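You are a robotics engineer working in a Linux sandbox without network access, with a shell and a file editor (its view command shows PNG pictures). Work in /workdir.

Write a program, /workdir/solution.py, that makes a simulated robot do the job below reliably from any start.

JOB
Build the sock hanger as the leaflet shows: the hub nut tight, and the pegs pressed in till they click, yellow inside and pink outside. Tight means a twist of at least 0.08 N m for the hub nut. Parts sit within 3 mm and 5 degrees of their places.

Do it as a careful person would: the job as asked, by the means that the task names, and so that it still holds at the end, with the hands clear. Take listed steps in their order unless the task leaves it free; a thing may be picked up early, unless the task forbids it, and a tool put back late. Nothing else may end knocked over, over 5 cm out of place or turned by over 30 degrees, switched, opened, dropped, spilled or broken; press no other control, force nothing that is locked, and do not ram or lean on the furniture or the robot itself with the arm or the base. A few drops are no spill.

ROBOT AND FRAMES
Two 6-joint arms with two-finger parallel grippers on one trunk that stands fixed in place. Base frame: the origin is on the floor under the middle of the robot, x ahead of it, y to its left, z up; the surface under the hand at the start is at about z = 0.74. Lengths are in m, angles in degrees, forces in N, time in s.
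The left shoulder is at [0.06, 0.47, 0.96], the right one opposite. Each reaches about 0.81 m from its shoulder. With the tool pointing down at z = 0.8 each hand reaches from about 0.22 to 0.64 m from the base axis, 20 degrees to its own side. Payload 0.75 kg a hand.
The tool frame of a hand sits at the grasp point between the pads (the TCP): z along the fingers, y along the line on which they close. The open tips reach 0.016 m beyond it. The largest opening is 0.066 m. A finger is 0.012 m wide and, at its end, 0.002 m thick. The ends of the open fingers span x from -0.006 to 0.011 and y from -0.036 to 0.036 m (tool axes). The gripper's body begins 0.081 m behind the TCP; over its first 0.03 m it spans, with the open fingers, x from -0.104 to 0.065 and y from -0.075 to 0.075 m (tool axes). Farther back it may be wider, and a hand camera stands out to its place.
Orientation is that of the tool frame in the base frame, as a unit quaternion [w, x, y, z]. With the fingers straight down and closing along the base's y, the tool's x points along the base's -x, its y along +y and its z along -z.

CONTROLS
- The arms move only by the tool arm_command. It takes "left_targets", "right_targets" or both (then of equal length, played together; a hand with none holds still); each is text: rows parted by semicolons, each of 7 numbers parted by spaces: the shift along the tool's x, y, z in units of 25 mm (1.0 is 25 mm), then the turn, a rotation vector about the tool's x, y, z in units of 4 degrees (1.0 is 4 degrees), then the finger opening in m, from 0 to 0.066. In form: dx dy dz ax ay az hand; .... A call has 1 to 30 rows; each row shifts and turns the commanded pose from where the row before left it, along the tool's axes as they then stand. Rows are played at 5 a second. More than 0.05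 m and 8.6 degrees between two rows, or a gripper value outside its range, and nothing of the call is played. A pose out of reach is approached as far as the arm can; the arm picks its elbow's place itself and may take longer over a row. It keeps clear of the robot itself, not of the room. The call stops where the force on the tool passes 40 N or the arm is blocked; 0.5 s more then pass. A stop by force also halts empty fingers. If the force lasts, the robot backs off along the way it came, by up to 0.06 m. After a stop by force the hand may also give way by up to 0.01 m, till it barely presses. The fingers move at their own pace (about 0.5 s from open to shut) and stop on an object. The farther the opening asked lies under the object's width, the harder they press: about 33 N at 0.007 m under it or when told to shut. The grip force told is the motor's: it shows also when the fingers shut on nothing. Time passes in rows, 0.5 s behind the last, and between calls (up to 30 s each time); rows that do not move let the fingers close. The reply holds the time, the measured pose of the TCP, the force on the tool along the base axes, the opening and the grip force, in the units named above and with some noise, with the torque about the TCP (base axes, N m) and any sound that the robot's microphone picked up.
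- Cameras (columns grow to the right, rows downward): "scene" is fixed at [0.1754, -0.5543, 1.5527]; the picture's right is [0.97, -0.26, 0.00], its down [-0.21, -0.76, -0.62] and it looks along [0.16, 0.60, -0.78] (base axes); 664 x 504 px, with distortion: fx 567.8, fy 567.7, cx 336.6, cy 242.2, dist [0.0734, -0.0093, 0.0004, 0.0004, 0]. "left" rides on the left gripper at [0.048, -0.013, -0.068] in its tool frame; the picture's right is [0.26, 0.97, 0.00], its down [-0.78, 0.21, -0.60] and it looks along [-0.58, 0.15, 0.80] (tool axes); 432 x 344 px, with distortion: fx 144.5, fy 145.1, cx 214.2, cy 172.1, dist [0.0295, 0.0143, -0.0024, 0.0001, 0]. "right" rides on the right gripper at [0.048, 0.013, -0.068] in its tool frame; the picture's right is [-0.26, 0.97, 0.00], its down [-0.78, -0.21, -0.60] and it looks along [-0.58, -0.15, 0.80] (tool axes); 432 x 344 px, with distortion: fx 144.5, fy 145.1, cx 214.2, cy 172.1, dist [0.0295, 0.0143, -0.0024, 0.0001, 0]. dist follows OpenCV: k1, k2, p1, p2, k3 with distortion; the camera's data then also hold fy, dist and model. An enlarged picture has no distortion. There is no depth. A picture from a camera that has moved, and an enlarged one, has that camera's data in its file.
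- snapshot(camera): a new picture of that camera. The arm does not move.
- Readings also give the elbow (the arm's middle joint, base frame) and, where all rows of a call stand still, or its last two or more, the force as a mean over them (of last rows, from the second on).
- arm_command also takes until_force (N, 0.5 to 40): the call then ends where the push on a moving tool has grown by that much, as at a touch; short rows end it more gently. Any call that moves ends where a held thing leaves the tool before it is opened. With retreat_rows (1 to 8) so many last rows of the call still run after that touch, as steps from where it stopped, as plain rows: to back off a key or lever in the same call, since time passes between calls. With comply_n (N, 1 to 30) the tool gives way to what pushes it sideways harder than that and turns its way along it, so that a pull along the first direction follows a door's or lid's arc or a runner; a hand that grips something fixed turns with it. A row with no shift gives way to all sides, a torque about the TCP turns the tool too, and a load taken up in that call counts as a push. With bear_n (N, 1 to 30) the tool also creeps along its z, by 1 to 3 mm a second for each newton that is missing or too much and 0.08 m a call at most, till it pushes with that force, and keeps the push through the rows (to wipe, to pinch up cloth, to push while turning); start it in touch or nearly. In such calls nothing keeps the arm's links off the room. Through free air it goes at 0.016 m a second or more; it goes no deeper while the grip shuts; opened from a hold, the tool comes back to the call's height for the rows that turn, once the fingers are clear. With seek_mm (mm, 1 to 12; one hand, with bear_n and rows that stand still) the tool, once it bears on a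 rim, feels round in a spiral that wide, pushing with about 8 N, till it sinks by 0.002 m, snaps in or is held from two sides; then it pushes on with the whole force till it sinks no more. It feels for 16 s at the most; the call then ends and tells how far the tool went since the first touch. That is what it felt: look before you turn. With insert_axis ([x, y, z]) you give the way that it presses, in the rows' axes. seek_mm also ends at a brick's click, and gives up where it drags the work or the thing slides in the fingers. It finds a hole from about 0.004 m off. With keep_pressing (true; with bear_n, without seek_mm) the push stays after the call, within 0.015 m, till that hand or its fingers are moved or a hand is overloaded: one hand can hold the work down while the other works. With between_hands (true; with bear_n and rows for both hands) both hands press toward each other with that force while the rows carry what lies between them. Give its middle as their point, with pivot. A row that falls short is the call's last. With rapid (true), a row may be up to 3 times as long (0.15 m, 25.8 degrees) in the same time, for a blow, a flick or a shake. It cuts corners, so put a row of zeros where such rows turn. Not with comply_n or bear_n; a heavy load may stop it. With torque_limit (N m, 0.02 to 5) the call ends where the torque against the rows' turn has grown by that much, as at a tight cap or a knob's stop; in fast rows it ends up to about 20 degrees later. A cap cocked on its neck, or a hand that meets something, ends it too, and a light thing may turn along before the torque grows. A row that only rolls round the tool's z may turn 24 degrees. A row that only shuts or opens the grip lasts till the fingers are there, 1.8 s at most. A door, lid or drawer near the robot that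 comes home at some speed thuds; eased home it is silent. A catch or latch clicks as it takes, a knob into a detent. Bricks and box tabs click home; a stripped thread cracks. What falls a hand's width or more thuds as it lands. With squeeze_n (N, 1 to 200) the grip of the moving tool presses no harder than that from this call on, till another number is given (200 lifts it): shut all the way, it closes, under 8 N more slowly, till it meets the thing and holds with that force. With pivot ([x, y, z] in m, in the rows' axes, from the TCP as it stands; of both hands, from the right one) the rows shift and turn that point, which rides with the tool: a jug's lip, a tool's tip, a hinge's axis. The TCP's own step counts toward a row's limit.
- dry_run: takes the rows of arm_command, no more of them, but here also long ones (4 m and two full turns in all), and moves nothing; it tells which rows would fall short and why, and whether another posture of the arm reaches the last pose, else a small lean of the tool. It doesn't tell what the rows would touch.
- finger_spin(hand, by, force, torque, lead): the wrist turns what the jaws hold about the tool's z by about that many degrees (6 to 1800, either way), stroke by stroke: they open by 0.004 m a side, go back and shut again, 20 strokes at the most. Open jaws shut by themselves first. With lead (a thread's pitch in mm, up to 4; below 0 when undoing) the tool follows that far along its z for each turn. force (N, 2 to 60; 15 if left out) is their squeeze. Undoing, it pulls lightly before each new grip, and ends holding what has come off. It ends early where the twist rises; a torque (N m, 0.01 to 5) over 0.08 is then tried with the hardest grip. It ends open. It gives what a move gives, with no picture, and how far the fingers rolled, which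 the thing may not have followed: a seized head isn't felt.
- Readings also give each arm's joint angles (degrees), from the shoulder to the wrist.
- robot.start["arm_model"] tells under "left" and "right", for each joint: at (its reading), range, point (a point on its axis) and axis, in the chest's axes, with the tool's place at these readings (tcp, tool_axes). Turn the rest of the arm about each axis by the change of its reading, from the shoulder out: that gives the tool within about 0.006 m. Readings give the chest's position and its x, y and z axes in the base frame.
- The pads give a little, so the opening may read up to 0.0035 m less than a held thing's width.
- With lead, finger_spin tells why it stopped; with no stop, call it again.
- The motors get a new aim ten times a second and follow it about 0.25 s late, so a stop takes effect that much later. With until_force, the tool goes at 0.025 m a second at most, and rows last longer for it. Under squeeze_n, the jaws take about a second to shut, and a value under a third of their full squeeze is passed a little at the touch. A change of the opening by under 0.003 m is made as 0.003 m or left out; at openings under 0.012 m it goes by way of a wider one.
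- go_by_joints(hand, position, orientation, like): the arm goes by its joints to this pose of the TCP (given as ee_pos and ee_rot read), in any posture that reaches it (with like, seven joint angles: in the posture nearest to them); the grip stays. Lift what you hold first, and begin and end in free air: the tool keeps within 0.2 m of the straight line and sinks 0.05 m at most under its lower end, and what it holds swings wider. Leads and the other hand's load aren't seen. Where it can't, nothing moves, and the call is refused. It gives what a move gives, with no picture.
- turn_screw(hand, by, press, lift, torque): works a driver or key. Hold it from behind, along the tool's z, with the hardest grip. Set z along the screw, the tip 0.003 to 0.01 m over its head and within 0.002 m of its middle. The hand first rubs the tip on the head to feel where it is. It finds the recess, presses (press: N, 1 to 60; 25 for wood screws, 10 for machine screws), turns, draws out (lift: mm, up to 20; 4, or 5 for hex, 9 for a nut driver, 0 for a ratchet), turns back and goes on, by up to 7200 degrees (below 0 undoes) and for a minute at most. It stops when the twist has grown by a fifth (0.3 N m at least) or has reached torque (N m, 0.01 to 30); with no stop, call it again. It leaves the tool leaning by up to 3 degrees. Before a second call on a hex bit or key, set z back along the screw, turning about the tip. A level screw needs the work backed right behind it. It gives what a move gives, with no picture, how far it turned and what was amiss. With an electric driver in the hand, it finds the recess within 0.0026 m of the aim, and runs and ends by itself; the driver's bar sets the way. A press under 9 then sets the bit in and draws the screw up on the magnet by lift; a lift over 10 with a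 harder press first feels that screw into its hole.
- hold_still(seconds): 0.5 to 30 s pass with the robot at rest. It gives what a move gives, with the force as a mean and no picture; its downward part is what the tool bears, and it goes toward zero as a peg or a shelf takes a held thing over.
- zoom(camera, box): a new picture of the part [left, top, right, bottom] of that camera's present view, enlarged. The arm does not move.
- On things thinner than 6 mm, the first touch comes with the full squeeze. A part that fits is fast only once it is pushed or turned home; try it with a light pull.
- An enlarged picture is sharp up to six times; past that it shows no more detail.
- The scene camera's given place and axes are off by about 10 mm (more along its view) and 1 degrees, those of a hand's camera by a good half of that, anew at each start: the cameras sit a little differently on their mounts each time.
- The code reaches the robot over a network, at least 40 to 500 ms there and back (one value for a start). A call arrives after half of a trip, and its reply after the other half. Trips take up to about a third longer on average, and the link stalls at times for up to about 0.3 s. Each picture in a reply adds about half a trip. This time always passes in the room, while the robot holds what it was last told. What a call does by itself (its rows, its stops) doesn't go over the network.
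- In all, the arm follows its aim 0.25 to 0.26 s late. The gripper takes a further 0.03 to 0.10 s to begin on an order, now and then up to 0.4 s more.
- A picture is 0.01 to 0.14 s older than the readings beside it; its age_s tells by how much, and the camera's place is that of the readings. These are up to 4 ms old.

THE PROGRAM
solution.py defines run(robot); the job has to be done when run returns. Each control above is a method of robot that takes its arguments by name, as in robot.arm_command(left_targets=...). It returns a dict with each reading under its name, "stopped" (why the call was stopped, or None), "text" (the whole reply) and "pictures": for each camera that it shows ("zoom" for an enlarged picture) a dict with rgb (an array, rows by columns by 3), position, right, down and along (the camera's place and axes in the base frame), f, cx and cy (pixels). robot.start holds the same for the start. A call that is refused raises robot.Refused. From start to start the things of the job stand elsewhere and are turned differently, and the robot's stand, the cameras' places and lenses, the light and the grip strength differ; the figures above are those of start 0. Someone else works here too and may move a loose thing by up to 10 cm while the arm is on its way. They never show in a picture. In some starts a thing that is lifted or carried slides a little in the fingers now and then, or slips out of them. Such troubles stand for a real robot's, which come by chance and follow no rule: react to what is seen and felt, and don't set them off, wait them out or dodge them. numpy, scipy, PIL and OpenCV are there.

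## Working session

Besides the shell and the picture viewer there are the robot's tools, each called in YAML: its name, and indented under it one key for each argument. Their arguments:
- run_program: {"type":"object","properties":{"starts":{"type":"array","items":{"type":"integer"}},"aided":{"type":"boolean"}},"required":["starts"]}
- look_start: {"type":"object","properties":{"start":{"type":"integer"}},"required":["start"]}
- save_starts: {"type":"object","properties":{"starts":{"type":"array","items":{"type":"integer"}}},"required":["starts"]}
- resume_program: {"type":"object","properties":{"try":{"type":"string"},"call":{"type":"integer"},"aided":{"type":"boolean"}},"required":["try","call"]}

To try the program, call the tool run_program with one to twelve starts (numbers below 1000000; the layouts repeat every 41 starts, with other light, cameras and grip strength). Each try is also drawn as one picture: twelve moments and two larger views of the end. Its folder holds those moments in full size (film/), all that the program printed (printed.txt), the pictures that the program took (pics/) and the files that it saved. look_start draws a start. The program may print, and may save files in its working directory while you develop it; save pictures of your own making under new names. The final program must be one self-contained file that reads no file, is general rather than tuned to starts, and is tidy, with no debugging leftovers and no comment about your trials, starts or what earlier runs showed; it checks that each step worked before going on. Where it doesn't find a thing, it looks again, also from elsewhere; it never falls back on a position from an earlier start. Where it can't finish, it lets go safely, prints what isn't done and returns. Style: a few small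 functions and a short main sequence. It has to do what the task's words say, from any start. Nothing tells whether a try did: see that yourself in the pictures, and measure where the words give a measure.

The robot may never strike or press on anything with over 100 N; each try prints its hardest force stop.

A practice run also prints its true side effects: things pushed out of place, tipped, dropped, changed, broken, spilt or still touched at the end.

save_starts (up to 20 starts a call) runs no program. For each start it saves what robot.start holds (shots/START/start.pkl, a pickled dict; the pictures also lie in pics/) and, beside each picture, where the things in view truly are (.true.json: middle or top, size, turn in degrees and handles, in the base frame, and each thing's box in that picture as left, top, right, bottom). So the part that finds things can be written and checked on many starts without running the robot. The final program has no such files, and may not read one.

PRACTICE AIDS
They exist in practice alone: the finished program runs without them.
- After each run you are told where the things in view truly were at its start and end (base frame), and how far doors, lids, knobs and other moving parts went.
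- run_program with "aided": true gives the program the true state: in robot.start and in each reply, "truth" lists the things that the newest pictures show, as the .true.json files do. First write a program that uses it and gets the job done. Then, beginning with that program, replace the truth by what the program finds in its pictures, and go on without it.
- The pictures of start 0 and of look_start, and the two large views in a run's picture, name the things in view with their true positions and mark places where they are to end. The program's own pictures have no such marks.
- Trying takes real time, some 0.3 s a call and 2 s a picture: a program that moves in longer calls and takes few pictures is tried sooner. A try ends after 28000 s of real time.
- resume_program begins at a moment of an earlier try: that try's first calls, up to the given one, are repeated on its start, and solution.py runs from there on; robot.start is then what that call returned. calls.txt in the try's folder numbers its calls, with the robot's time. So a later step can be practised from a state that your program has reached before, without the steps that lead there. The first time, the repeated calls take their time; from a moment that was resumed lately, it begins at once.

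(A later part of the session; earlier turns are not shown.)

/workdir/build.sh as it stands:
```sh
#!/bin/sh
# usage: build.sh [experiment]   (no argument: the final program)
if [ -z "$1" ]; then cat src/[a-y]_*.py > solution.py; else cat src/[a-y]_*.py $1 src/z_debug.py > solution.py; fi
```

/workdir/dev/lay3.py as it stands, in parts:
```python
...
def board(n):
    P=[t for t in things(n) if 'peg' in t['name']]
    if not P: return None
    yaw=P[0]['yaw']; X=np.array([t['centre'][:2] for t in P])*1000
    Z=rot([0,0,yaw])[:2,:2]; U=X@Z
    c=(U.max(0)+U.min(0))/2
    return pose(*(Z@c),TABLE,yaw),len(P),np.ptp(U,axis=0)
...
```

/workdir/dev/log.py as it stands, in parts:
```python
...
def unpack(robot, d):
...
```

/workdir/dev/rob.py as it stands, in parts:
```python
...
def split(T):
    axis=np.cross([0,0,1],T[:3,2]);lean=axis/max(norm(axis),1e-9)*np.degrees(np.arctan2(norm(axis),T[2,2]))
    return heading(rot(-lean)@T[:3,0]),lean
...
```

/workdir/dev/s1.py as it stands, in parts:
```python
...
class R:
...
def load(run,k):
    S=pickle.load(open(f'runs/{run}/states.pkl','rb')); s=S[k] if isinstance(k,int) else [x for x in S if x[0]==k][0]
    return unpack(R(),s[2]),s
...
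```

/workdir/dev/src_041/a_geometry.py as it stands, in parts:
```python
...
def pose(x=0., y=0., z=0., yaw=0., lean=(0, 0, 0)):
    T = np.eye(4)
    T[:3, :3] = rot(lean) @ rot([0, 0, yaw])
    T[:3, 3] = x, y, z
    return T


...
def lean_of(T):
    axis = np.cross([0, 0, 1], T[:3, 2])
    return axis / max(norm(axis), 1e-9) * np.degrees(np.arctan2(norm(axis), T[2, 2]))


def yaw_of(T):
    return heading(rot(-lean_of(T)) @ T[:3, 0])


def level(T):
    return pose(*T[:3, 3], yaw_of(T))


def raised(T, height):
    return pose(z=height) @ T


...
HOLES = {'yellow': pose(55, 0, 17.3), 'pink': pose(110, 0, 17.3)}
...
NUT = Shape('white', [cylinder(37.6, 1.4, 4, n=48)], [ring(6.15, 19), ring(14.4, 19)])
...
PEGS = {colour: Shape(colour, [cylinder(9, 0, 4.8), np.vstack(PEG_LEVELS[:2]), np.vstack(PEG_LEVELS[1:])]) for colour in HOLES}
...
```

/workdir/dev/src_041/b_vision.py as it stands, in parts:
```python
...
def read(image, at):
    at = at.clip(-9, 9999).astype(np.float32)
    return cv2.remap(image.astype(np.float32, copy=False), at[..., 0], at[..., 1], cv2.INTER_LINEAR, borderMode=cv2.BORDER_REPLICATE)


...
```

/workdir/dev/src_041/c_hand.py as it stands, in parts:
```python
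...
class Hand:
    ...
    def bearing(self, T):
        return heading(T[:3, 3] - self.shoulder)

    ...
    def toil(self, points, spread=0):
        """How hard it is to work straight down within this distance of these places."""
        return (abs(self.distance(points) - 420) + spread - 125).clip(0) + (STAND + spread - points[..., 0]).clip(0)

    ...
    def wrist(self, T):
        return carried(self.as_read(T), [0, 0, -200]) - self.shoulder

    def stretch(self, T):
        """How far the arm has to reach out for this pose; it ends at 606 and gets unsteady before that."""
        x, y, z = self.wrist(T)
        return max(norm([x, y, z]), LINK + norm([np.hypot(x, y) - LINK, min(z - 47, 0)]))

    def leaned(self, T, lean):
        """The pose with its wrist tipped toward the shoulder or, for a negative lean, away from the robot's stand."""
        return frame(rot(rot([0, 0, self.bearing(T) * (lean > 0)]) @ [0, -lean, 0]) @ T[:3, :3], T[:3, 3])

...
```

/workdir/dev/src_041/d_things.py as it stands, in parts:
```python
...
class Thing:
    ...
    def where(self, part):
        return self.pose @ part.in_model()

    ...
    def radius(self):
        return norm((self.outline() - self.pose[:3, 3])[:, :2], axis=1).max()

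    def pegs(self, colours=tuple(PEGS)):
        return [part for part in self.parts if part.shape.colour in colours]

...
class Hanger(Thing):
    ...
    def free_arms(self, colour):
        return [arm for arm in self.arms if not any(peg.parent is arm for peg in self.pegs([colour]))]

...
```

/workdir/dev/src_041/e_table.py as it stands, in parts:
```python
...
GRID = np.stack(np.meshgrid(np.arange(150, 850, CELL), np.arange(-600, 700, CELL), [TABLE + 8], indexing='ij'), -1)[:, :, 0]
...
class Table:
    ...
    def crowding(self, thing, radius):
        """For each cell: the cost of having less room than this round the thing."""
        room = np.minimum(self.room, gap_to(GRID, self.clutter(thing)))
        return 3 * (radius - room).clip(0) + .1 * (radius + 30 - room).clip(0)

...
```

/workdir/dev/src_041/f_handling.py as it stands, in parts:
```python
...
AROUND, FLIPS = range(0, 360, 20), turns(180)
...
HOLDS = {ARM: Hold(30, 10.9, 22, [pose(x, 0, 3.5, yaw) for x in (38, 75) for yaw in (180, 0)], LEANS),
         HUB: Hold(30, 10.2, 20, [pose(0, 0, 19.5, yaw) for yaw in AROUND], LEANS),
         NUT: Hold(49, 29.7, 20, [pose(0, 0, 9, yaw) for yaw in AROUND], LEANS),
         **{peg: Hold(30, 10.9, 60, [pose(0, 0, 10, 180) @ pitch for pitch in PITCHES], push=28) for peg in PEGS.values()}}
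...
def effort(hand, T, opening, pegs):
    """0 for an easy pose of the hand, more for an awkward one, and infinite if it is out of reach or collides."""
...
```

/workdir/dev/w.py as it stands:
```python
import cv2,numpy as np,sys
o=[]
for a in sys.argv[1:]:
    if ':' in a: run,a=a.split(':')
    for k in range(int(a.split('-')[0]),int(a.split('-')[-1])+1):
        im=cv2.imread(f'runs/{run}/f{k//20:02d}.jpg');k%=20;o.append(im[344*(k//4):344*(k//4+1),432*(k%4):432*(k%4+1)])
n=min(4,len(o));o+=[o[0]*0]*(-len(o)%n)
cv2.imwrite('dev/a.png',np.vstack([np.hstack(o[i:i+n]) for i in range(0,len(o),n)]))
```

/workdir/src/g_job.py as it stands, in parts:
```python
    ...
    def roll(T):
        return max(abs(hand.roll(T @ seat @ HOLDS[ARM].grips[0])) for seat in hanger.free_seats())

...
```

```bash
cd /workdir; cat > dev/x4.py <<'E'
exec(open('dev/s1.py').read())
t,s=load('041_start26','start_nut')
np.set_printoptions(precision=2)
h=t.right; start=t.nut.pose; hold=HOLDS[NUT]; print(start[:3,3], h.bearing(start))
between = np.maximum(*(hand.toil(GRID) for hand in t.hands)) + t.crowding(t.nut, t.nut.radius())
spots=t.spots(t.nut,between); print([(round(c),S[:2,3]) for c,S in spots[:5]])
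for g in hold.grips:
  for lean in (24,32,40):
    T = h.leaned(start @ g @ pose(z=6), lean) @ pose(z=-6)
    T, aslant = raised(T, hold.opening / 2 * abs(T[2, 1])), abs(T[2, 1])
    if aslant<.4: print(round(h.roll(T)),lean,round(aslant,2),round(h.stretch(T)),np.round(effort(h,T,49,t.pegs())),np.round(min(effort(h,S@inv(start)@T,49,t.pegs()) for c,S in spots)))
E
python dev/x4.py
```

```text
[579.72 -67.3  740.38] 37.770002420819424
[(90, array([250.,  30.])), (90, array([250.,  30.])), (90, array([250.,  30.])), (90, array([250.,  30.])), (90, array([250.,  30.]))]
141 24 0.26 585 inf 18.0
141 32 0.34 562 inf 32.0
161 24 0.14 585 inf 14.0
161 32 0.18 562 inf 39.0
161 40 0.21 543 inf inf
-179 24 0.0 586 inf 24.0
-179 32 0.0 563 inf 37.0
-179 40 0.01 545 inf 48.0
-159 24 0.14 585 46.0 26.0
-159 32 0.19 562 6.0 45.0
-159 40 0.23 543 inf inf
-139 24 0.26 585 46.0 46.0
-139 32 0.34 562 5.0 55.0
-119 24 0.35 586 47.0 23.0
-79 24 0.4 588 52.0 1.0
-59 24 0.35 589 55.0 0.0
-39 24 0.26 590 58.0 6.0
-39 32 0.34 566 8.0 19.0
-19 24 0.14 591 61.0 13.0
-19 32 0.18 567 9.0 27.0
-19 40 0.21 547 1.0 40.0
1 24 0.0 592 75.0 14.0
1 32 0.0 568 inf 28.0
1 40 0.01 549 inf 39.0
21 24 0.14 591 61.0 15.0
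21 32 0.19 567 9.0 34.0
21 40 0.23 547 0.0 44.0
41 24 0.26 590 58.0 3.0
41 32 0.34 566 8.0 20.0
61 24 0.35 589 55.0 1.0
101 24 0.4 587 inf 8.0
121 24 0.35 586 inf 4.0
```

```bash
cd /workdir; sed -n '1,60p' runs/041_start30/log.txt | grep -v compare | cut -c1-170; python dev/w.py 041_start30:33-40 041_start30:53-56
```

```text
 inspect hub f5 t51 [350.  -5.] True q0.80 left [348.7 -43.9 743. ] 81 
   tilt right f6 [3.4 1. ] [0. 0.]
 inspect peg board f9 t96 [ 320. -175.] True q0.88 right [ 282.2 -229.7  741.5] 4 
 inspect nut f11 t136 [ 515. -140.] True q0.81 right [ 516.6 -138.3  741.7] 0 
tilts [array([ 1.6,  1.7, -0. ]), array([-3.2,  2.4,  0. ])]
== seat_arm call 88 t136
  hover f14 t167 left hub q0.82 lean 8 stretch 562 off [ 0.8  0.3 -1.2]
  take f14 t176 left hub [348.2 -45.1 744.7] q0.82 gap 10.1 lean 8 [-0.4 -0.9  1.7]
  put f14 t194 [345.  85. 743.] 10 height 115
 inspect hub f17 t201 [345.  85.] True q0.81 left [347.3  82.5 743.1] 8 
 inspect arm f19 t220 [306.4 176.2] True q0.91 left [298.9 173.1 741.6] 28 
  hover f21 t235 left arm q0.84 lean 0 stretch 386 off [ 1.5 -0.1 -0. ]
  take f21 t243 left arm [249.5 145.3 743.2] q0.84 gap 10.9 lean 0 [1.3 0.6 0.4]
 inspect hub f33 t280 [345.7  80.9] True q0.84 left [347.6  81.5 744. ] 9 [-0.9]
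  leave f33 t280 q0.84 part 0.93 teal False [ 0.  -0.   0.   0.   0.  -0.9]
== seat_arm call 186 t280
 inspect arm f35 t300 [201.8 397.5] True q0.87 left [211.4 373.3 739.2] -77 
   plan None calls 0 cpu 0.0 [199.5 427. ] (25, 999)
   plan None calls 0 cpu 0.0 [199.5 427. ] (35, 60)
   plan None calls 0 cpu 0.0 [199.5 427. ] (35, 60)
  hover f37 t314 left arm q0.89 lean 0 stretch 389 off [-0.6  0.9  1.1]
  drag f37 t325 arm [276.3 357.4 740.8]
 inspect arm f39 t331 [276.3 357.4] True q0.84 left [279.4 397.6 740.4] -79 
   plan None calls 0 cpu 0.0 [268.4 451.5] (25, 999)
   >> 347.0 ['stopped in row 11 (left hand): the force on the tool passed its limit at 51 N (the readings are from after the stop); the commanded pose is now the measured
  hover f41 t347 left arm q0.89 lean 0 stretch 373 off [ 0.7 -0.3 12. ]
the fingers missed the arm; trying again
== seat_arm call 240 t358
 inspect hub f44 t366 [347.6  81.5] True q0.83 left [348.   81.7 743.5] 9 [-1.]
 inspect arm f46 t384 [269.8 414. ] True q0.88 left [281.6 398.2 740.1] -79 
   plan None calls 0 cpu 0.0 [271.5 452.2] (25, 999)
   >> 399.6 ['stopped in row 11 (left hand): the force on the tool passed its limit at 55 N (the readings are from after the stop); the commanded pose is now the measured
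  hover f48 t400 left arm q0.82 lean 0 stretch 373 off [-1.  -0.4 11.3]
the fingers missed the arm; trying again
== seat_arm call 277 t411
 inspect hub f51 t418 [348.   81.7] True q0.83 left [347.6  81.6 743.3] 9 [-1.]
 inspect arm f53 t437 [278.  398.7] True q0.82 left [286.1 398.5 739.8] -79 
   >> 452.3 ['stopped in row 10 (left hand): the force on the tool passed its limit at 51 N (the readings are from after the stop); the commanded pose is now the measured
  hover f55 t452 left arm q0.84 lean 0 stretch 386 off [ 0.4 -1.3 11. ]
  take f55 t459 left arm [275.5 452.3 739.7] q0.84 gap 10.9 lean 0 [  1.   -0.8 -11.9]
 inspect hub f69 t496 [347.6  79.4] True q0.84 left [348.4  80.2 743.5] 9 [-0.7  0.7]
  leave f69 t496 q0.84 part 0.85 teal False [ 0.  -0.   0.   0.   0.   0.7]
== seat_arm call 335 t496
 inspect arm f71 t515 [270.7 381.1] True q0.89 left [278.8 359.6 739.7] -77 
  hover f73 t530 left arm q0.84 lean 0 stretch 386 off [0.3 0.2 0.6]
  take f73 t540 left arm [265.2 412.7 739.7] q0.84 gap 10.9 lean 0 [ 0.5  0.6 -0.3]
 inspect hub f86 t578 [345.6  80.5] True q0.86 left [347.2  80.  743.8] 9 [-0.3  0.9  0.3]
  leave f86 t578 q0.86 part 0.90 teal False [ 0.  -0.   0.   0.   0.   0.3]
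```

View /workdir/dev/a.png

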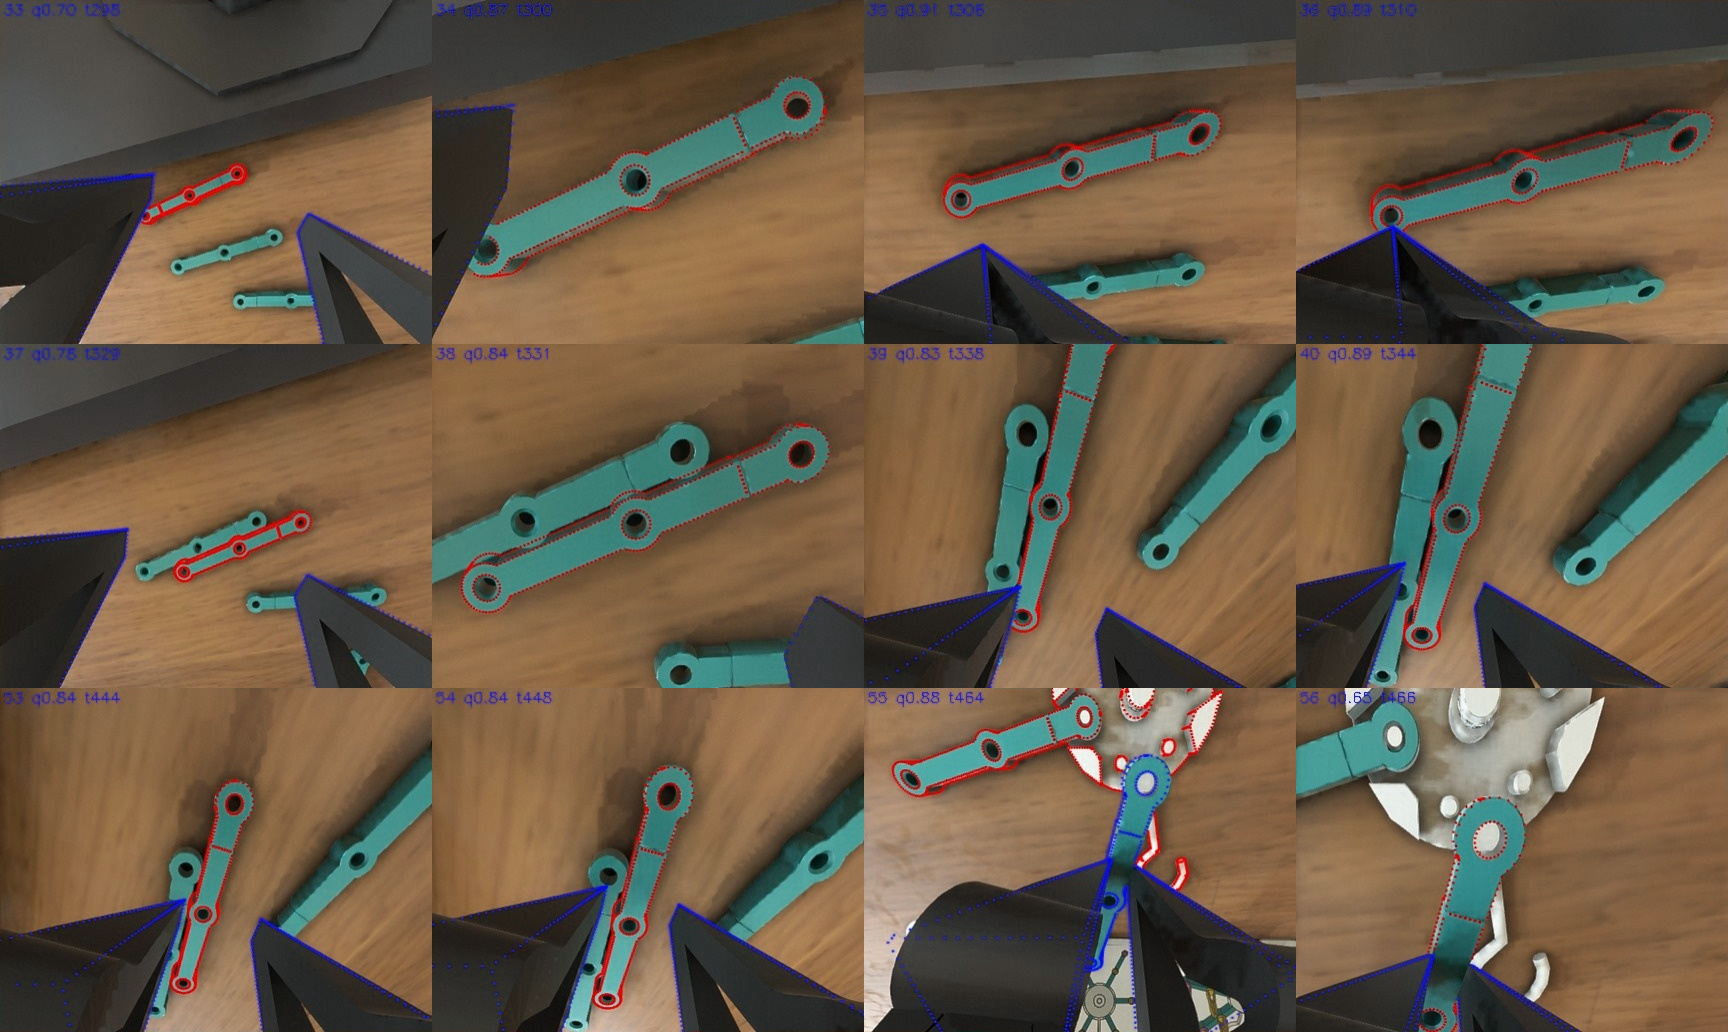

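```bash
cd /workdir; for f in runs/03[3-9]*/log.txt runs/04*/log.txt; do grep -B3 "slipped" $f | grep "take\|>>\|compare" | tail -2 | sed "s|^|$(echo $f | cut -d/ -f2) |" | cut -c1-190; done; echo; grep -c "take" runs/041*/log.txt; echo; grep -h "take" runs/041*/log.txt | awk '{print $5}' | sort | uniq -c
```

```text
034_start0   take f87 t614 left arm [297.4 224.3 737.3] q0.65 gap 12.2 lean 0 [-2.1 -2.  -0. ]
034_start0    >> 618.2 ['stopped in row 16 (left hand): the held thing left the tool; the commanded pose is now the measured one']
035_start0    >> 175.6 ['stopped in row 4 (left hand): the held thing left the tool; the commanded pose is now the measured one']
035_start24   take f27 t204 left arm [277.8  70.1 741.4] q0.83 gap 10.8 lean 0 [ 0.  -0.3  1. ]
035_start24    >> 205.3 ['heard: thud', 'stopped in row 4 (left hand): the held thing left the tool; the commanded pose is now the measured one']
035_start27    >> 4417.7 ['stopped in row 1 (left hand): the held thing left the tool; the commanded pose is now the measured one']
035_start27    >> 4472.3 ['stopped in row 3 (left hand): the held thing left the tool; the commanded pose is now the measured one']
035_start33   take f203 t1259 left hub [325.6 168.4 759.3] q0.80 gap 30.0 lean 0 [-0.5  0.7  0. ]
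035_start33    >> 1263.1 ['heard: thud', 'stopped in row 18 (left hand): the held thing left the tool; the commanded pose is now the measured one']
035_start38    >> 160.9 ['heard: thud', 'stopped in row 11 (right hand): the held thing left the tool; the commanded pose is now the measured one']
035_start38    >> 251.8 ['stopped in row 4 (left hand): the held thing left the tool; the commanded pose is now the measured one']
041_start29   take f137 t898 left arm [309.6   4.5 741.1] q0.79 gap 11.0 lean 0 [ 0.3  0.8 -0.6]
041_start29    >> 904.6 ['stopped in row 28 (left hand): the held thing left the tool; the commanded pose is now the measured one']

runs/041_start0/log.txt:26
runs/041_start10/log.txt:46
runs/041_start18/log.txt:31
runs/041_start19/log.txt:26
runs/041_start24/log.txt:25
runs/041_start26/log.txt:26
runs/041_start27/log.txt:12
runs/041_start29/log.txt:16
runs/041_start30/log.txt:26
runs/041_start33/log.txt:28
runs/041_start34/log.txt:29
runs/041_start6/log.txt:28

     86 arm
     87 hub
     18 nut
      5 out
    123 peg
```

```bash
cd /workdir; n=$(grep -n "trying again" runs/041_start10/log.txt | head -1 | cut -d: -f1); sed -n "$((n-30)),\$p" runs/041_start10/log.txt | grep -v "compare\|inspect" | cut -c1-150 | head -150
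```

```text
   >> 2134.7 ['heard: snap']
  leave f426 t2159 q0.82 part 0.69 pink True [ 0.  -0.  -0.  -0.   0.1  0.1]
== set_peg call 1396 t2159
   plan None calls 0 cpu 0.0 [ 627.2 -183.9] (20, 20)
   plan None calls 0 cpu 0.0 [ 627.2 -183.9] (999, 0)
   plan None calls 0 cpu 0.0 [ 627.2 -183.9] (20, 20)
  swivel_peg f426 t2159 0.0
   plan None calls 0 cpu 0.0 [ 627.2 -183.9] (20, 20)
   plan None calls 0 cpu 0.0 [ 627.2 -183.9] (999, 40)
  hover f431 t2193 left hub q0.81 lean 0 stretch 564 off [0.8 0.1 0.7]
  take f431 t2199 left hub [425.6  40.3 754.1] q0.81 gap 29.9 lean 0 [ 0.2 -0.7 -0.3]
  put f431 t2215 [425.  45. 753.] -133 height 14
   plan None calls 0 cpu 0.0 [ 627.2 -183.9] (20, 20)
   plan None calls 7 cpu 0.0 [ 627.2 -183.9] (999, 80)
  hover f436 t2251 left hub q0.70 lean 8 stretch 542 off [-1.9 -0.4  2.4]
  take f436 t2257 left hub [426.9  39.1 754.1] q0.70 gap 29.7 lean 8 [ 0.1 -1.6 -2.6]
  put f436 t2268 [425.   45.  753.8] -93 height 14
   plan None calls 0 cpu 0.0 [ 627.2 -183.9] (20, 20)
   plan None calls 7 cpu 0.0 [ 627.2 -183.9] (999, 999)
  hover f441 t2301 left hub q0.72 lean 8 stretch 544 off [-0.9 -0.4  2. ]
  take f441 t2306 left hub [430.5  37.9 754.5] q0.72 gap 29.9 lean 8 [-0.4 -0.7 -1.8]
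  put f441 t2316 [425.   45.  753.9] -133 height 14
no pink peg and hole are within reach; trying again
== set_peg call 1493 t2316
   plan None calls 0 cpu 0.0 [ 621.3 -181.6] (20, 20)
   plan None calls 0 cpu 0.0 [ 621.3 -181.6] (999, 0)
   plan None calls 0 cpu 0.0 [ 621.3 -181.6] (20, 20)
  swivel_peg f446 t2336 0.0
   plan None calls 0 cpu 0.0 [ 621.3 -181.6] (20, 20)
   plan None calls 6 cpu 0.0 [ 621.3 -181.6] (999, 40)
  hover f448 t2358 left hub q0.66 lean 8 stretch 542 off [-0.2  0.2  0.6]
  take f448 t2364 left hub [428.9  39.8 754.5] q0.66 gap 29.7 lean 8 [-0.1 -0.1 -0.4]
  put f448 t2372 [425.   45.  753.8] -93 height 14
   plan None calls 0 cpu 0.0 [ 621.3 -181.6] (20, 20)
   plan None calls 7 cpu 0.0 [ 621.3 -181.6] (999, 80)
  hover f453 t2405 left hub q0.73 lean 8 stretch 542 off [-0.7 -0.3 -0.3]
  take f453 t2412 left hub [427.5  40.3 754.7] q0.73 gap 29.9 lean 8 [-0.3 -0.7  0.5]
  put f453 t2421 [425.   45.  754.4] -133 height 14
   plan None calls 0 cpu 0.0 [ 621.3 -181.6] (20, 20)
   plan None calls 7 cpu 0.0 [ 621.3 -181.6] (999, 999)
  hover f458 t2455 left hub q0.67 lean 8 stretch 545 off [-1.5 -0.2  1.3]
  take f458 t2462 left hub [430.9  38.8 754.5] q0.67 gap 29.7 lean 8 [-0.1 -1.3 -1.3]
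  put f458 t2472 [425.   45.  753.9] -93 height 14
no pink peg and hole are within reach; trying again
== set_peg call 1603 t2472
   plan None calls 0 cpu 0.0 [ 621.9 -181. ] (20, 20)
   plan None calls 0 cpu 0.0 [ 621.9 -181. ] (999, 0)
   plan None calls 0 cpu 0.0 [ 621.9 -181. ] (20, 20)
  swivel_peg f463 t2493 0.0
   plan None calls 0 cpu 0.0 [ 621.9 -181. ] (20, 20)
   plan None calls 6 cpu 0.0 [ 621.9 -181. ] (999, 40)
  hover f465 t2514 left hub q0.74 lean 8 stretch 541 off [-1.2  0.5  0.9]
  take f465 t2521 left hub [426.6  41.8 754.5] q0.74 gap 29.9 lean 8 [-1.1  0.3 -0.3]
  put f465 t2530 [425.   45.  753.9] -133 height 14
   plan None calls 0 cpu 0.0 [ 621.9 -181. ] (20, 20)
   plan None calls 7 cpu 0.0 [ 621.9 -181. ] (999, 80)
  hover f470 t2563 left hub q0.70 lean 8 stretch 541 off [ 0.1 -0.3  0.3]
  take f470 t2570 left hub [428.1  40.7 754. ] q0.70 gap 29.7 lean 8 [ 0.2  0.1 -0.1]
  put f470 t2579 [425.   45.  753.9] -93 height 14
   plan None calls 0 cpu 0.0 [ 621.9 -181. ] (20, 20)
   plan None calls 7 cpu 0.0 [ 621.9 -181. ] (999, 999)
  hover f475 t2612 left hub q0.75 lean 8 stretch 543 off [-0.5  0.2  0.4]
  take f475 t2619 left hub [427.9  40.1 754.6] q0.75 gap 29.9 lean 8 [-0.5 -0.1 -0.1]
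  put f475 t2627 [425.   45.  754.1] -133 height 14
no pink peg and hole are within reach; trying again
== set_peg call 1711 t2627
   plan None calls 0 cpu 0.0 [ 622.2 -180.7] (20, 20)
   plan None calls 0 cpu 0.0 [ 622.2 -180.7] (999, 0)
   plan None calls 0 cpu 0.0 [ 622.2 -180.7] (20, 20)
  swivel_peg f480 t2648 0.0
   plan None calls 0 cpu 0.0 [ 622.2 -180.7] (20, 20)
   plan None calls 6 cpu 0.0 [ 622.2 -180.7] (999, 40)
  hover f482 t2670 left hub q0.65 lean 8 stretch 543 off [ 0.3 -0.9 -0.5]
  take f482 t2676 left hub [429.2  40.6 754.2] q0.65 gap 29.7 lean 8 [0.9 0.2 0.8]
  put f482 t2685 [425.   45.  754.1] -93 height 14
   plan None calls 0 cpu 0.0 [ 622.2 -180.7] (20, 20)
   plan None calls 7 cpu 0.0 [ 622.2 -180.7] (999, 80)
  hover f487 t2719 left hub q0.73 lean 8 stretch 542 off [ 0.1  0.2 -0.4]
  take f487 t2726 left hub [429.4  40.5 754.5] q0.73 gap 29.9 lean 8 [-0.   0.4  0.7]
  put f487 t2735 [425.   45.  753.8] -133 height 14
   plan None calls 0 cpu 0.0 [ 622.2 -180.7] (20, 20)
   plan None calls 7 cpu 0.0 [ 622.2 -180.7] (999, 999)
  hover f492 t2766 left hub q0.70 lean 8 stretch 545 off [-0.4  0.3  0.4]
  take f492 t2774 left hub [430.4  38.  754.4] q0.70 gap 29.9 lean 8 [-0.4 -0.3 -0.1]
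  put f492 t2784 [425.   45.  753.7] -93 height 14
no pink peg and hole are within reach; trying again
== set_peg call 1821 t2784
   plan None calls 0 cpu 0.0 [ 621.9 -181. ] (20, 20)
   plan None calls 0 cpu 0.0 [ 621.9 -181. ] (999, 0)
   plan None calls 0 cpu 0.0 [ 621.9 -181. ] (20, 20)
  swivel_peg f497 t2804 0.0
   plan None calls 0 cpu 0.0 [ 621.9 -181. ] (20, 20)
   plan None calls 6 cpu 0.0 [ 621.9 -181. ] (999, 40)
  hover f499 t2825 left hub q0.76 lean 8 stretch 539 off [0.5 0.2 0.9]
  take f499 t2831 left hub [426.6  42.3 754. ] q0.76 gap 29.9 lean 8 [0.8 0.9 1.5]
  put f499 t2839 [425.  45. 754.] -133 height 14
   plan None calls 0 cpu 0.0 [ 621.9 -181. ] (20, 20)
   plan None calls 7 cpu 0.0 [ 621.9 -181. ] (999, 80)
  hover f504 t2870 left hub q0.68 lean 8 stretch 545 off [-1.2 -0.1  1.3]
  take f504 t2879 left hub [430.4  37.8 754.2] q0.68 gap 29.9 lean 8 [-0.1 -0.9 -0.9]
  put f504 t2888 [425.   45.  753.6] -93 height 14
   plan None calls 0 cpu 0.0 [ 621.9 -181. ] (20, 20)
   plan None calls 7 cpu 0.0 [ 621.9 -181. ] (999, 999)
  hover f509 t2920 left hub q0.69 lean 8 stretch 540 off [-0.4  0.6 -0.3]
  take f509 t2926 left hub [427.5  42.9 754.4] q0.69 gap 29.9 lean 8 [-0.7  0.2  0.4]
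  put f509 t2934 [425.   45.  753.7] -133 height 14
no pink peg and hole are within reach; trying again
== set_peg call 1927 t2934
   plan None calls 0 cpu 0.0 [ 622.1 -181.1] (20, 20)
   plan None calls 0 cpu 0.0 [ 622.1 -181.1] (999, 0)
   plan None calls 0 cpu 0.0 [ 622.1 -181.1] (20, 20)
  swivel_peg f514 t2954 0.0
   plan None calls 0 cpu 0.0 [ 622.1 -181.1] (20, 20)
   plan None calls 6 cpu 0.0 [ 622.1 -181.1] (999, 40)
  hover f516 t2976 left hub q0.68 lean 8 stretch 543 off [-0.6 -0.2  0.4]
  take f516 t2982 left hub [429.3  39.1 754.4] q0.68 gap 29.7 lean 8 [ 0.1 -0.3 -0.1]
  put f516 t2992 [425.   45.  754.2] -93 height 14
   plan None calls 0 cpu 0.0 [ 622.1 -181.1] (20, 20)
   plan None calls 7 cpu 0.0 [ 622.1 -181.1] (999, 80)
  hover f521 t3024 left hub q0.75 lean 8 stretch 543 off [ 0.9 -0.2 -2. ]
  take f521 t3030 left hub [427.8  40.2 754.5] q0.75 gap 29.9 lean 8 [ 0.1 -0.4  2.3]
  put f521 t3037 [425.   45.  753.6] -133 height 14
   plan None calls 0 cpu 0.0 [ 622.1 -181.1] (20, 20)
   plan None calls 7 cpu 0.0 [ 622.1 -181.1] (999, 999)
  hover f526 t3069 left hub q0.78 lean 0 stretch 565 off [-1.   0.  -0.9]
  take f526 t3075 left hub [428.   40.4 754.5] q0.78 gap 29.9 lean 0 [0.8 1.3 2.4]
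  put f526 t3089 [425.   45.  753.8] -43 height 14
no pink peg and hole are within reach; trying again
== set_peg call 2032 t3089
   plan None calls 0 cpu 0.0 [ 621.8 -181.2] (20, 20)
   plan None calls 0 cpu 0.0 [ 621.8 -181.2] (999, 0)
   plan None calls 0 cpu 0.0 [ 621.8 -181.2] (20, 20)
  swivel_peg f531 t3112 0.0
   plan None calls 0 cpu 0.0 [ 621.8 -181.2] (20, 20)
  hover f536 t3139 right peg board q0.73 lean 35 stretch 581 off [-1.3 -1.7 -1.6]
  take f536 t3146 right peg board [ 626.1 -186.8  762.6] q0.73 gap 11.0 lean 35 [ 0.7 -1.4  1.7]
   >> 3178.5 ['heard: snap']
  leave f551 t3202 q0.85 part 0.88 pink True [ 0.  -0.  -0.   0.   0.1 -0.1]
== align_arms call 2097 t3202
  hover f556 t3236 left hub q0.77 lean 0 stretch 567 off [ 0.6 -0.6  0.2]
  take f556 t3243 left hub [428.5  42.8 754.9] q0.77 gap 29.9 lean 0 [-1.  -0.   0.3]
  put f556 t3255 [465.  360.  753.5] 127 height 14
  hover f561 t3280 left hub q0.78 lean 0 stretch 324 off [-0.6  0.8  1.4] [108.6 -17.2  33.3] [-5.3 13.  -2.2 -6.5 10.4 -9.4]
  nudge f564 t3299 1 -9.0 [-4.9  4.7 -3.7 -6.7 10.3 -8.4]
  hover f566 t3317 left hub q0.87 lean 0 stretch 553 off [0.6 0.  0.7] [108.6 -17.2  33.3] [-4.2  4.7 -2.5 -5.2 11.4 -7.5]
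  nudge f569 t3338 4 -9.0 [-5.1  4.7 -3.9 -6.7  1.7 -8.6]
  hover f571 t3354 left hub q0.85 lean 0 stretch 472 off [ 0.7 -0.1 -1. ] [108.6  17.2  33.3] [-5.1  4.7 -3.9 -6.7  1.7 -8.4]
  nudge f574 t3373 5 9.0 [-5.1  4.7 -3.8 -6.7  1.8  0.7]
  hover f576 t3389 left hub q0.94 lean 0 stretch 338 off [-0.9  0.3 -0.1] [109.1  14.4  33.3] [-5.1  4.6 -3.8 -6.8  2.7  0. ]
  nudge f579 t3408 3 7.5 [-4.9  4.9 -3.8  0.5  2.   1. ]
```

```bash
cd /workdir; sed -n '1445,1470p' runs/041_start10/calls.txt | cut -c1-300; cat > dev/x5.py <<'E'
exec(open('dev/s1.py').read())
S=pickle.load(open('runs/041_start10/states.pkl','rb'))
for call in (1493,1603,2032):
  t=unpack(R(),[s for s in S if s[1]==call][0][2]); h=t.right
  hold=HOLDS[PEGS['pink']]; peg=t.board.pegs()[0]; S0=level(t.board.where(peg)); print(S0[:3,3],yaw_of(S0),h.bearing(S0))
  G=t.hanger.where(t.hanger.free_arms('pink')[0])@HOLES['pink']; print(G[:3,3],yaw_of(G),h.bearing(G))
  for f in FLIPS:
    for g in hold.grips:
      T=S0@f@g; e=effort(h,T,30,t.pegs())
      if e<999: print(round(yaw_of(f)),lean_of(g)[1].round(),round(h.stretch(T)),round(h.roll(T)),np.round(e), '|',round(h.stretch(G@g)),round(h.roll(G@g)),np.round(effort(h,G@g,30,t.pegs())), (G@g)[:3,2]*100, h.wrist(G@g))
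E
python dev/x5.py; python - <<'E'
import pickle
d=pickle.load(open('/workdir/shots/10/start.pkl','rb'))
for j in d['arm_model']['right']['joints'] if 'joints' in d['arm_model']['right'] else [d['arm_model']['right']]: print(j)
E
```

```text
1445 2246.1 s zoom
1446 2250.6 s arm_command
1447 2251.8 s arm_command
1448 2252.9 s arm_command
1449 2253.9 s arm_command
1450 2255.0 s arm_command
1451 2256.0 s arm_command
1452 2257.4 s arm_command
1453 2259.2 s arm_command
1454 2260.8 s arm_command
1455 2262.0 s arm_command
1456 2263.1 s arm_command
1457 2264.2 s arm_command
1458 2265.2 s arm_command
1459 2266.3 s arm_command
1460 2267.6 s arm_command
1461 2270.0 s arm_command
1462 2271.1 s hold_still
1463 2271.2 s zoom
1464 2277.9 s hold_still
1465 2278.0 s zoom
1466 2282.4 s arm_command
1467 2282.5 s dry_run
1468 2282.6 s dry_run
1469 2282.7 s dry_run
1470 2282.8 s dry_run
[ 627. -184.  760.] -28.982221966835592 26.764477977202894
[287.  53. 756.] 175.99119911134173 66.50027427338819
0 -35.0 587 -56 50.0 | 627 109 inf [57. -4. 82.] [341. 520. -11.]
0 -42.0 583 -56 40.0 | 640 109 inf [67. -5. 74.] [363. 518. -26.]
180 28.0 591 124 65.0 | 554 109 1.0 [-47.   3.  88.] [116. 536. -10.]
180 35.0 585 124 47.0 | 555 109 2.0 [-57.   4.  82.] [ 94. 537. -25.]
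180 42.0 582 124 40.0 | 559 109 3.0 [-67.   5.  74.] [ 75. 538. -42.]
[ 621. -182.  756.] -28.82783487861989 27.191803744817374
[317. -40. 756.] -142.30615823143765 59.16750000962553
0 -28.0 588 -56 55.0 | 598 159 inf [37. 29. 88.] [332. 493.  -2.]
0 -35.0 582 -56 38.0 | 622 159 inf [45. 35. 82.] [350. 507. -15.]
0 -42.0 578 -56 30.0 | 645 159 inf [53. 41. 74.] [367. 519. -32.]
180 28.0 586 124 55.0 | 419 159 2.0 [-37. -29.  88.] [171. 369.  -5.]
180 35.0 580 124 42.0 | 410 159 2.0 [-45. -35.  82.] [154. 355. -20.]
180 42.0 578 124 36.0 | 409 159 2.0 [-53. -41.  74.] [138. 343. -36.]
[ 622. -181.  757.] -28.72683599739925 27.20244562651388
[413. -92. 755.] -96.39490172466427 46.95526562696267
0 -28.0 589 -56 58.0 | 605 -143 inf [ 5. 47. 88.] [363. 479.  -4.]
0 -35.0 582 -56 40.0 | 627 -143 inf [ 6. 57. 82.] [365. 501. -18.]
0 -42.0 579 -56 31.0 | 648 -143 inf [ 7. 66. 74.] [368. 522. -34.]
180 28.0 587 124 53.0 | 448 -143 1.0 [ -5. -47.  88.] [340. 277.  -4.]
180 35.0 581 124 37.0 | 439 -143 1.0 [ -6. -57.  82.] [338. 255. -17.]
180 42.0 578 124 30.0 | 436 -143 1.0 [ -7. -66.  74.] [335. 234. -34.]
{'at': [41.18, 9.82, 0.0, 86.04, 0.0, 85.34, 40.83], 'range': [[-175.0, 175.0], [-104.0, 70.0], [0.0, 0.0], [2.0, 178.0], [-175.0, 175.0], [-105.0, 126.0], [-175.0, 175.0]], 'point': [[0.06, -0.47, -0.0481], [0.06, -0.47, 0.0], [0.06, -0.47, 0.0], [0.1427, -0.3977, 0.2855], [0.2924, -0.2667, 0.2651], [0.3673, -0.2012, 0.2549], [0.3656, -0.2026, 0.1501]], 'axis': [[0.0, 0.0, 1.0], [-0.6584, 0.7527, 0.0], [0.0, 0.0, 0.0], [-0.6584, 0.7527, 0.0], [0.7488, 0.655, -0.102], [-0.6584, 0.7527, 0.0], [-0.0157, -0.0137, -0.9998]], 'slides': [False, False, False, False, False, False, False], 'tcp': [0.3642, -0.2039, 0.0552], 'tool_axes': [[-0.9999, -0.0051, 0.015], [-0.0053, 0.9999, -0.0136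], [-0.0149, -0.0137, -0.9998]]}
```

```bash
cd /workdir; cat > dev/slide.py <<'E'
import glob,re,numpy as np,sys
for f in sorted(glob.glob('runs/035*/log.txt')+glob.glob('runs/04[1-9]*/log.txt')):
    prev=None; out=[]
    for l in open(f):
        B=re.findall(r'\[([^\]]*)\]',l)
        if l.startswith('  take'):
            v=np.array(B[-1].split(),float); kind=l.split()[4]; prev=np.array([v[0],v[2],0]); first=True
        elif l.startswith('  compare') and prev is not None:
            v=np.array(B[-1].split(),float); d=v-prev
            if abs(d[0])>3 or abs(d[1])>(4 if first else 3) or abs(d[2])>4: out.append(f"{kind} {l.split()[2]} {d.round(1)}")
            prev=v; first=False
    print(f.split('/')[1],len(out),out[:7])
E
python dev/slide.py
```

```text
035_start0 0 []
035_start10 0 []
035_start13 0 []
035_start19 0 []
035_start24 0 []
035_start26 0 []
035_start27 0 []
035_start30 0 []
035_start33 0 []
035_start34 3 ['arm t255 [-0.4 -7.5  0.5]', 'arm t260 [-1.2 12.3  9.3]', 'arm t265 [ 0.4 -2.8 -4.9]']
035_start38 0 []
035_start6 0 []
041_start0 0 []
041_start10 0 []
041_start18 0 []
041_start19 0 []
041_start24 0 []
041_start26 0 []
041_start27 8 ['peg t1584 [ 8.1 -2.7  4.3]', 'peg t1589 [ -2.9 -12.4  -0.8]', 'peg t1627 [ 7.5 -4.2  1.4]', 'peg t1638 [ 7.1 -5.4 -0.4]', 'peg t1663 [ 6.1 -3.  -0.8]', 'peg t1690 [-12.8   6.8   1.3]', 'peg t1767 [21.2 -2.2 -0.3]']
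041_start29 0 []
041_start30 1 ['arm t798 [-0.1  4.   4.1]']
041_start33 0 []
041_start34 0 []
041_start6 0 []
```

```bash
cd /workdir; python dev/w.py 041_start6:320-324 041_start18:352-360 041_start18:485-490 041_start30:377-380
```

```text
(no output)
```

View /workdir/dev/a.png

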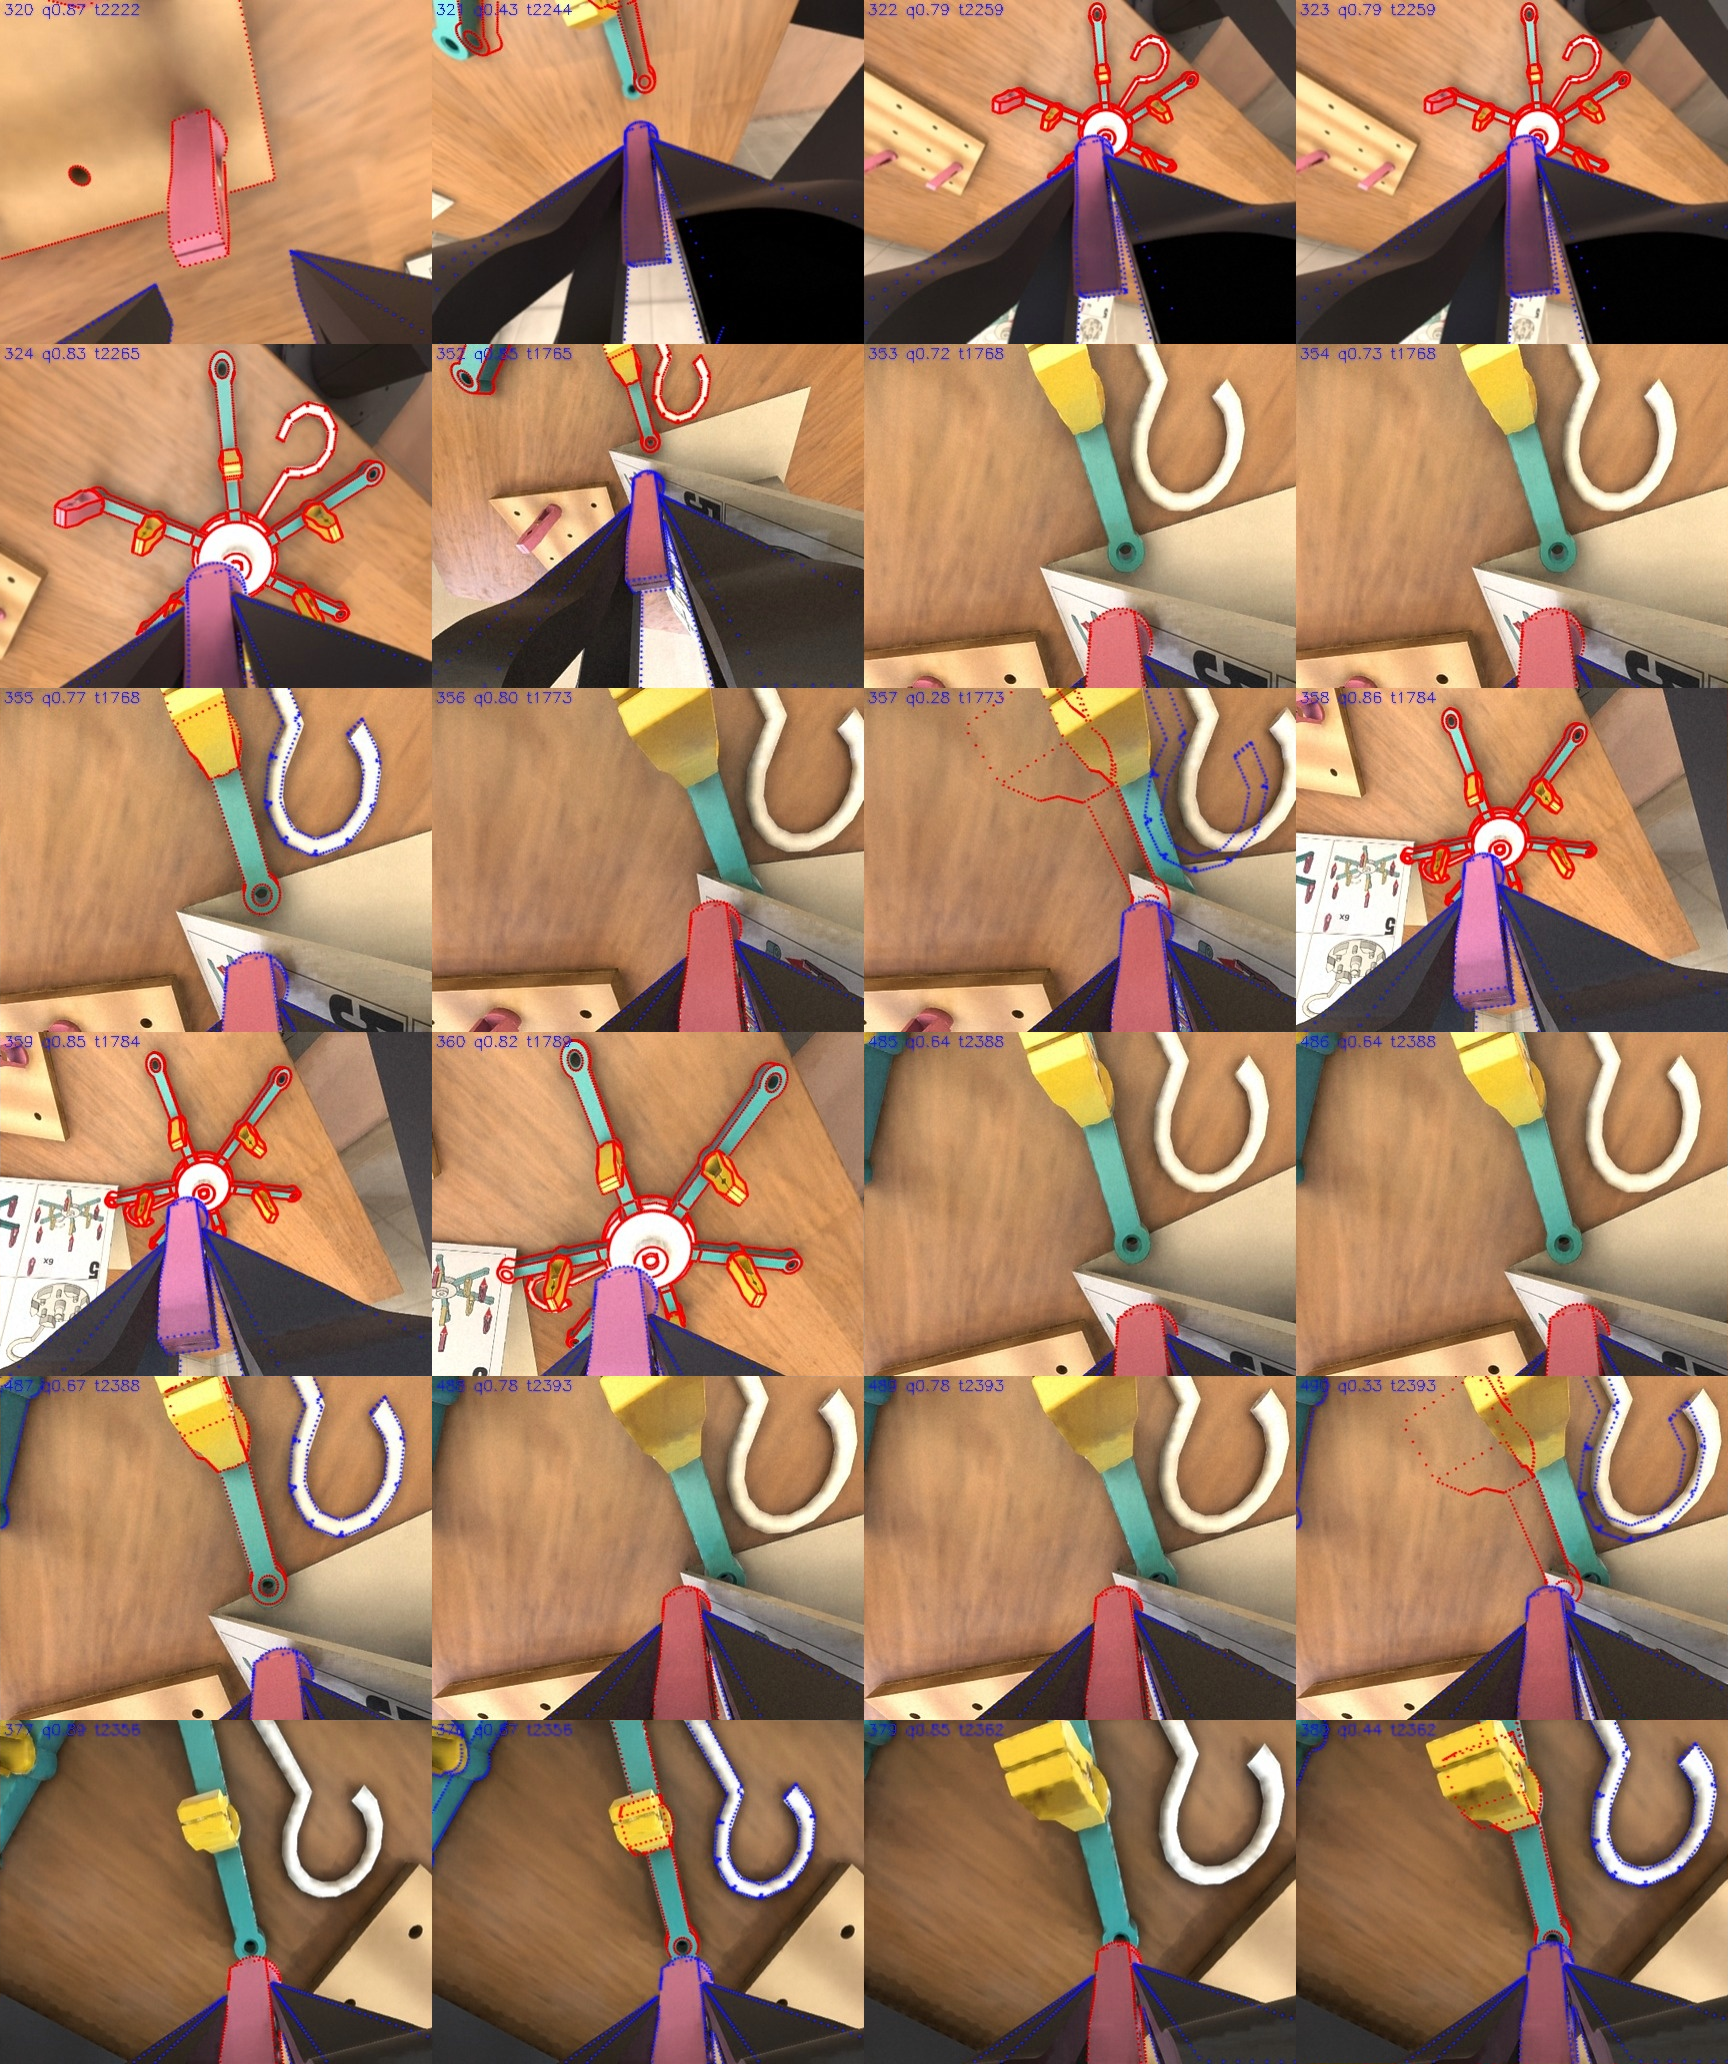

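```bash
cd /workdir; cat > dev/rooms.py <<'E'
import pickle,glob,cv2,numpy as np,sys
o=[]
for s in sys.argv[2:]:
    run=f'runs/{sys.argv[1]}_start{s}'; d=pickle.load(open(run+'/states.pkl','rb'))[0][2]
    im=np.dstack([(d['room'].clip(0,190)+60*(d['room']>0)).astype(np.uint8)]*3)
    for c,cells in d['patches']:
        i=((cells[:,:2]-(150,-600))/5).astype(int); im[i[:,0],i[:,1]]={'white':(0,0,255),'teal':(255,255,0),'peg':(0,255,255)}[c]
    a=cv2.resize(im[::-1,::-1],(520,280),interpolation=0); b=cv2.resize(cv2.imread(f'shots/{s}/pics/000_scene.png'),(369,280)); cv2.putText(a,s,(5,25),0,1,(0,255,0),2)
    o.append(np.hstack([a,b]))
o+=[o[0]*0]*(len(o)%2)
cv2.imwrite('dev/a.png',np.vstack([np.hstack(o[i:i+2]) for i in range(0,len(o),2)]))
E
python dev/rooms.py 041 18 0 10 26 27 30 33 34 6 24 29 19
```

```text
(no output)
```

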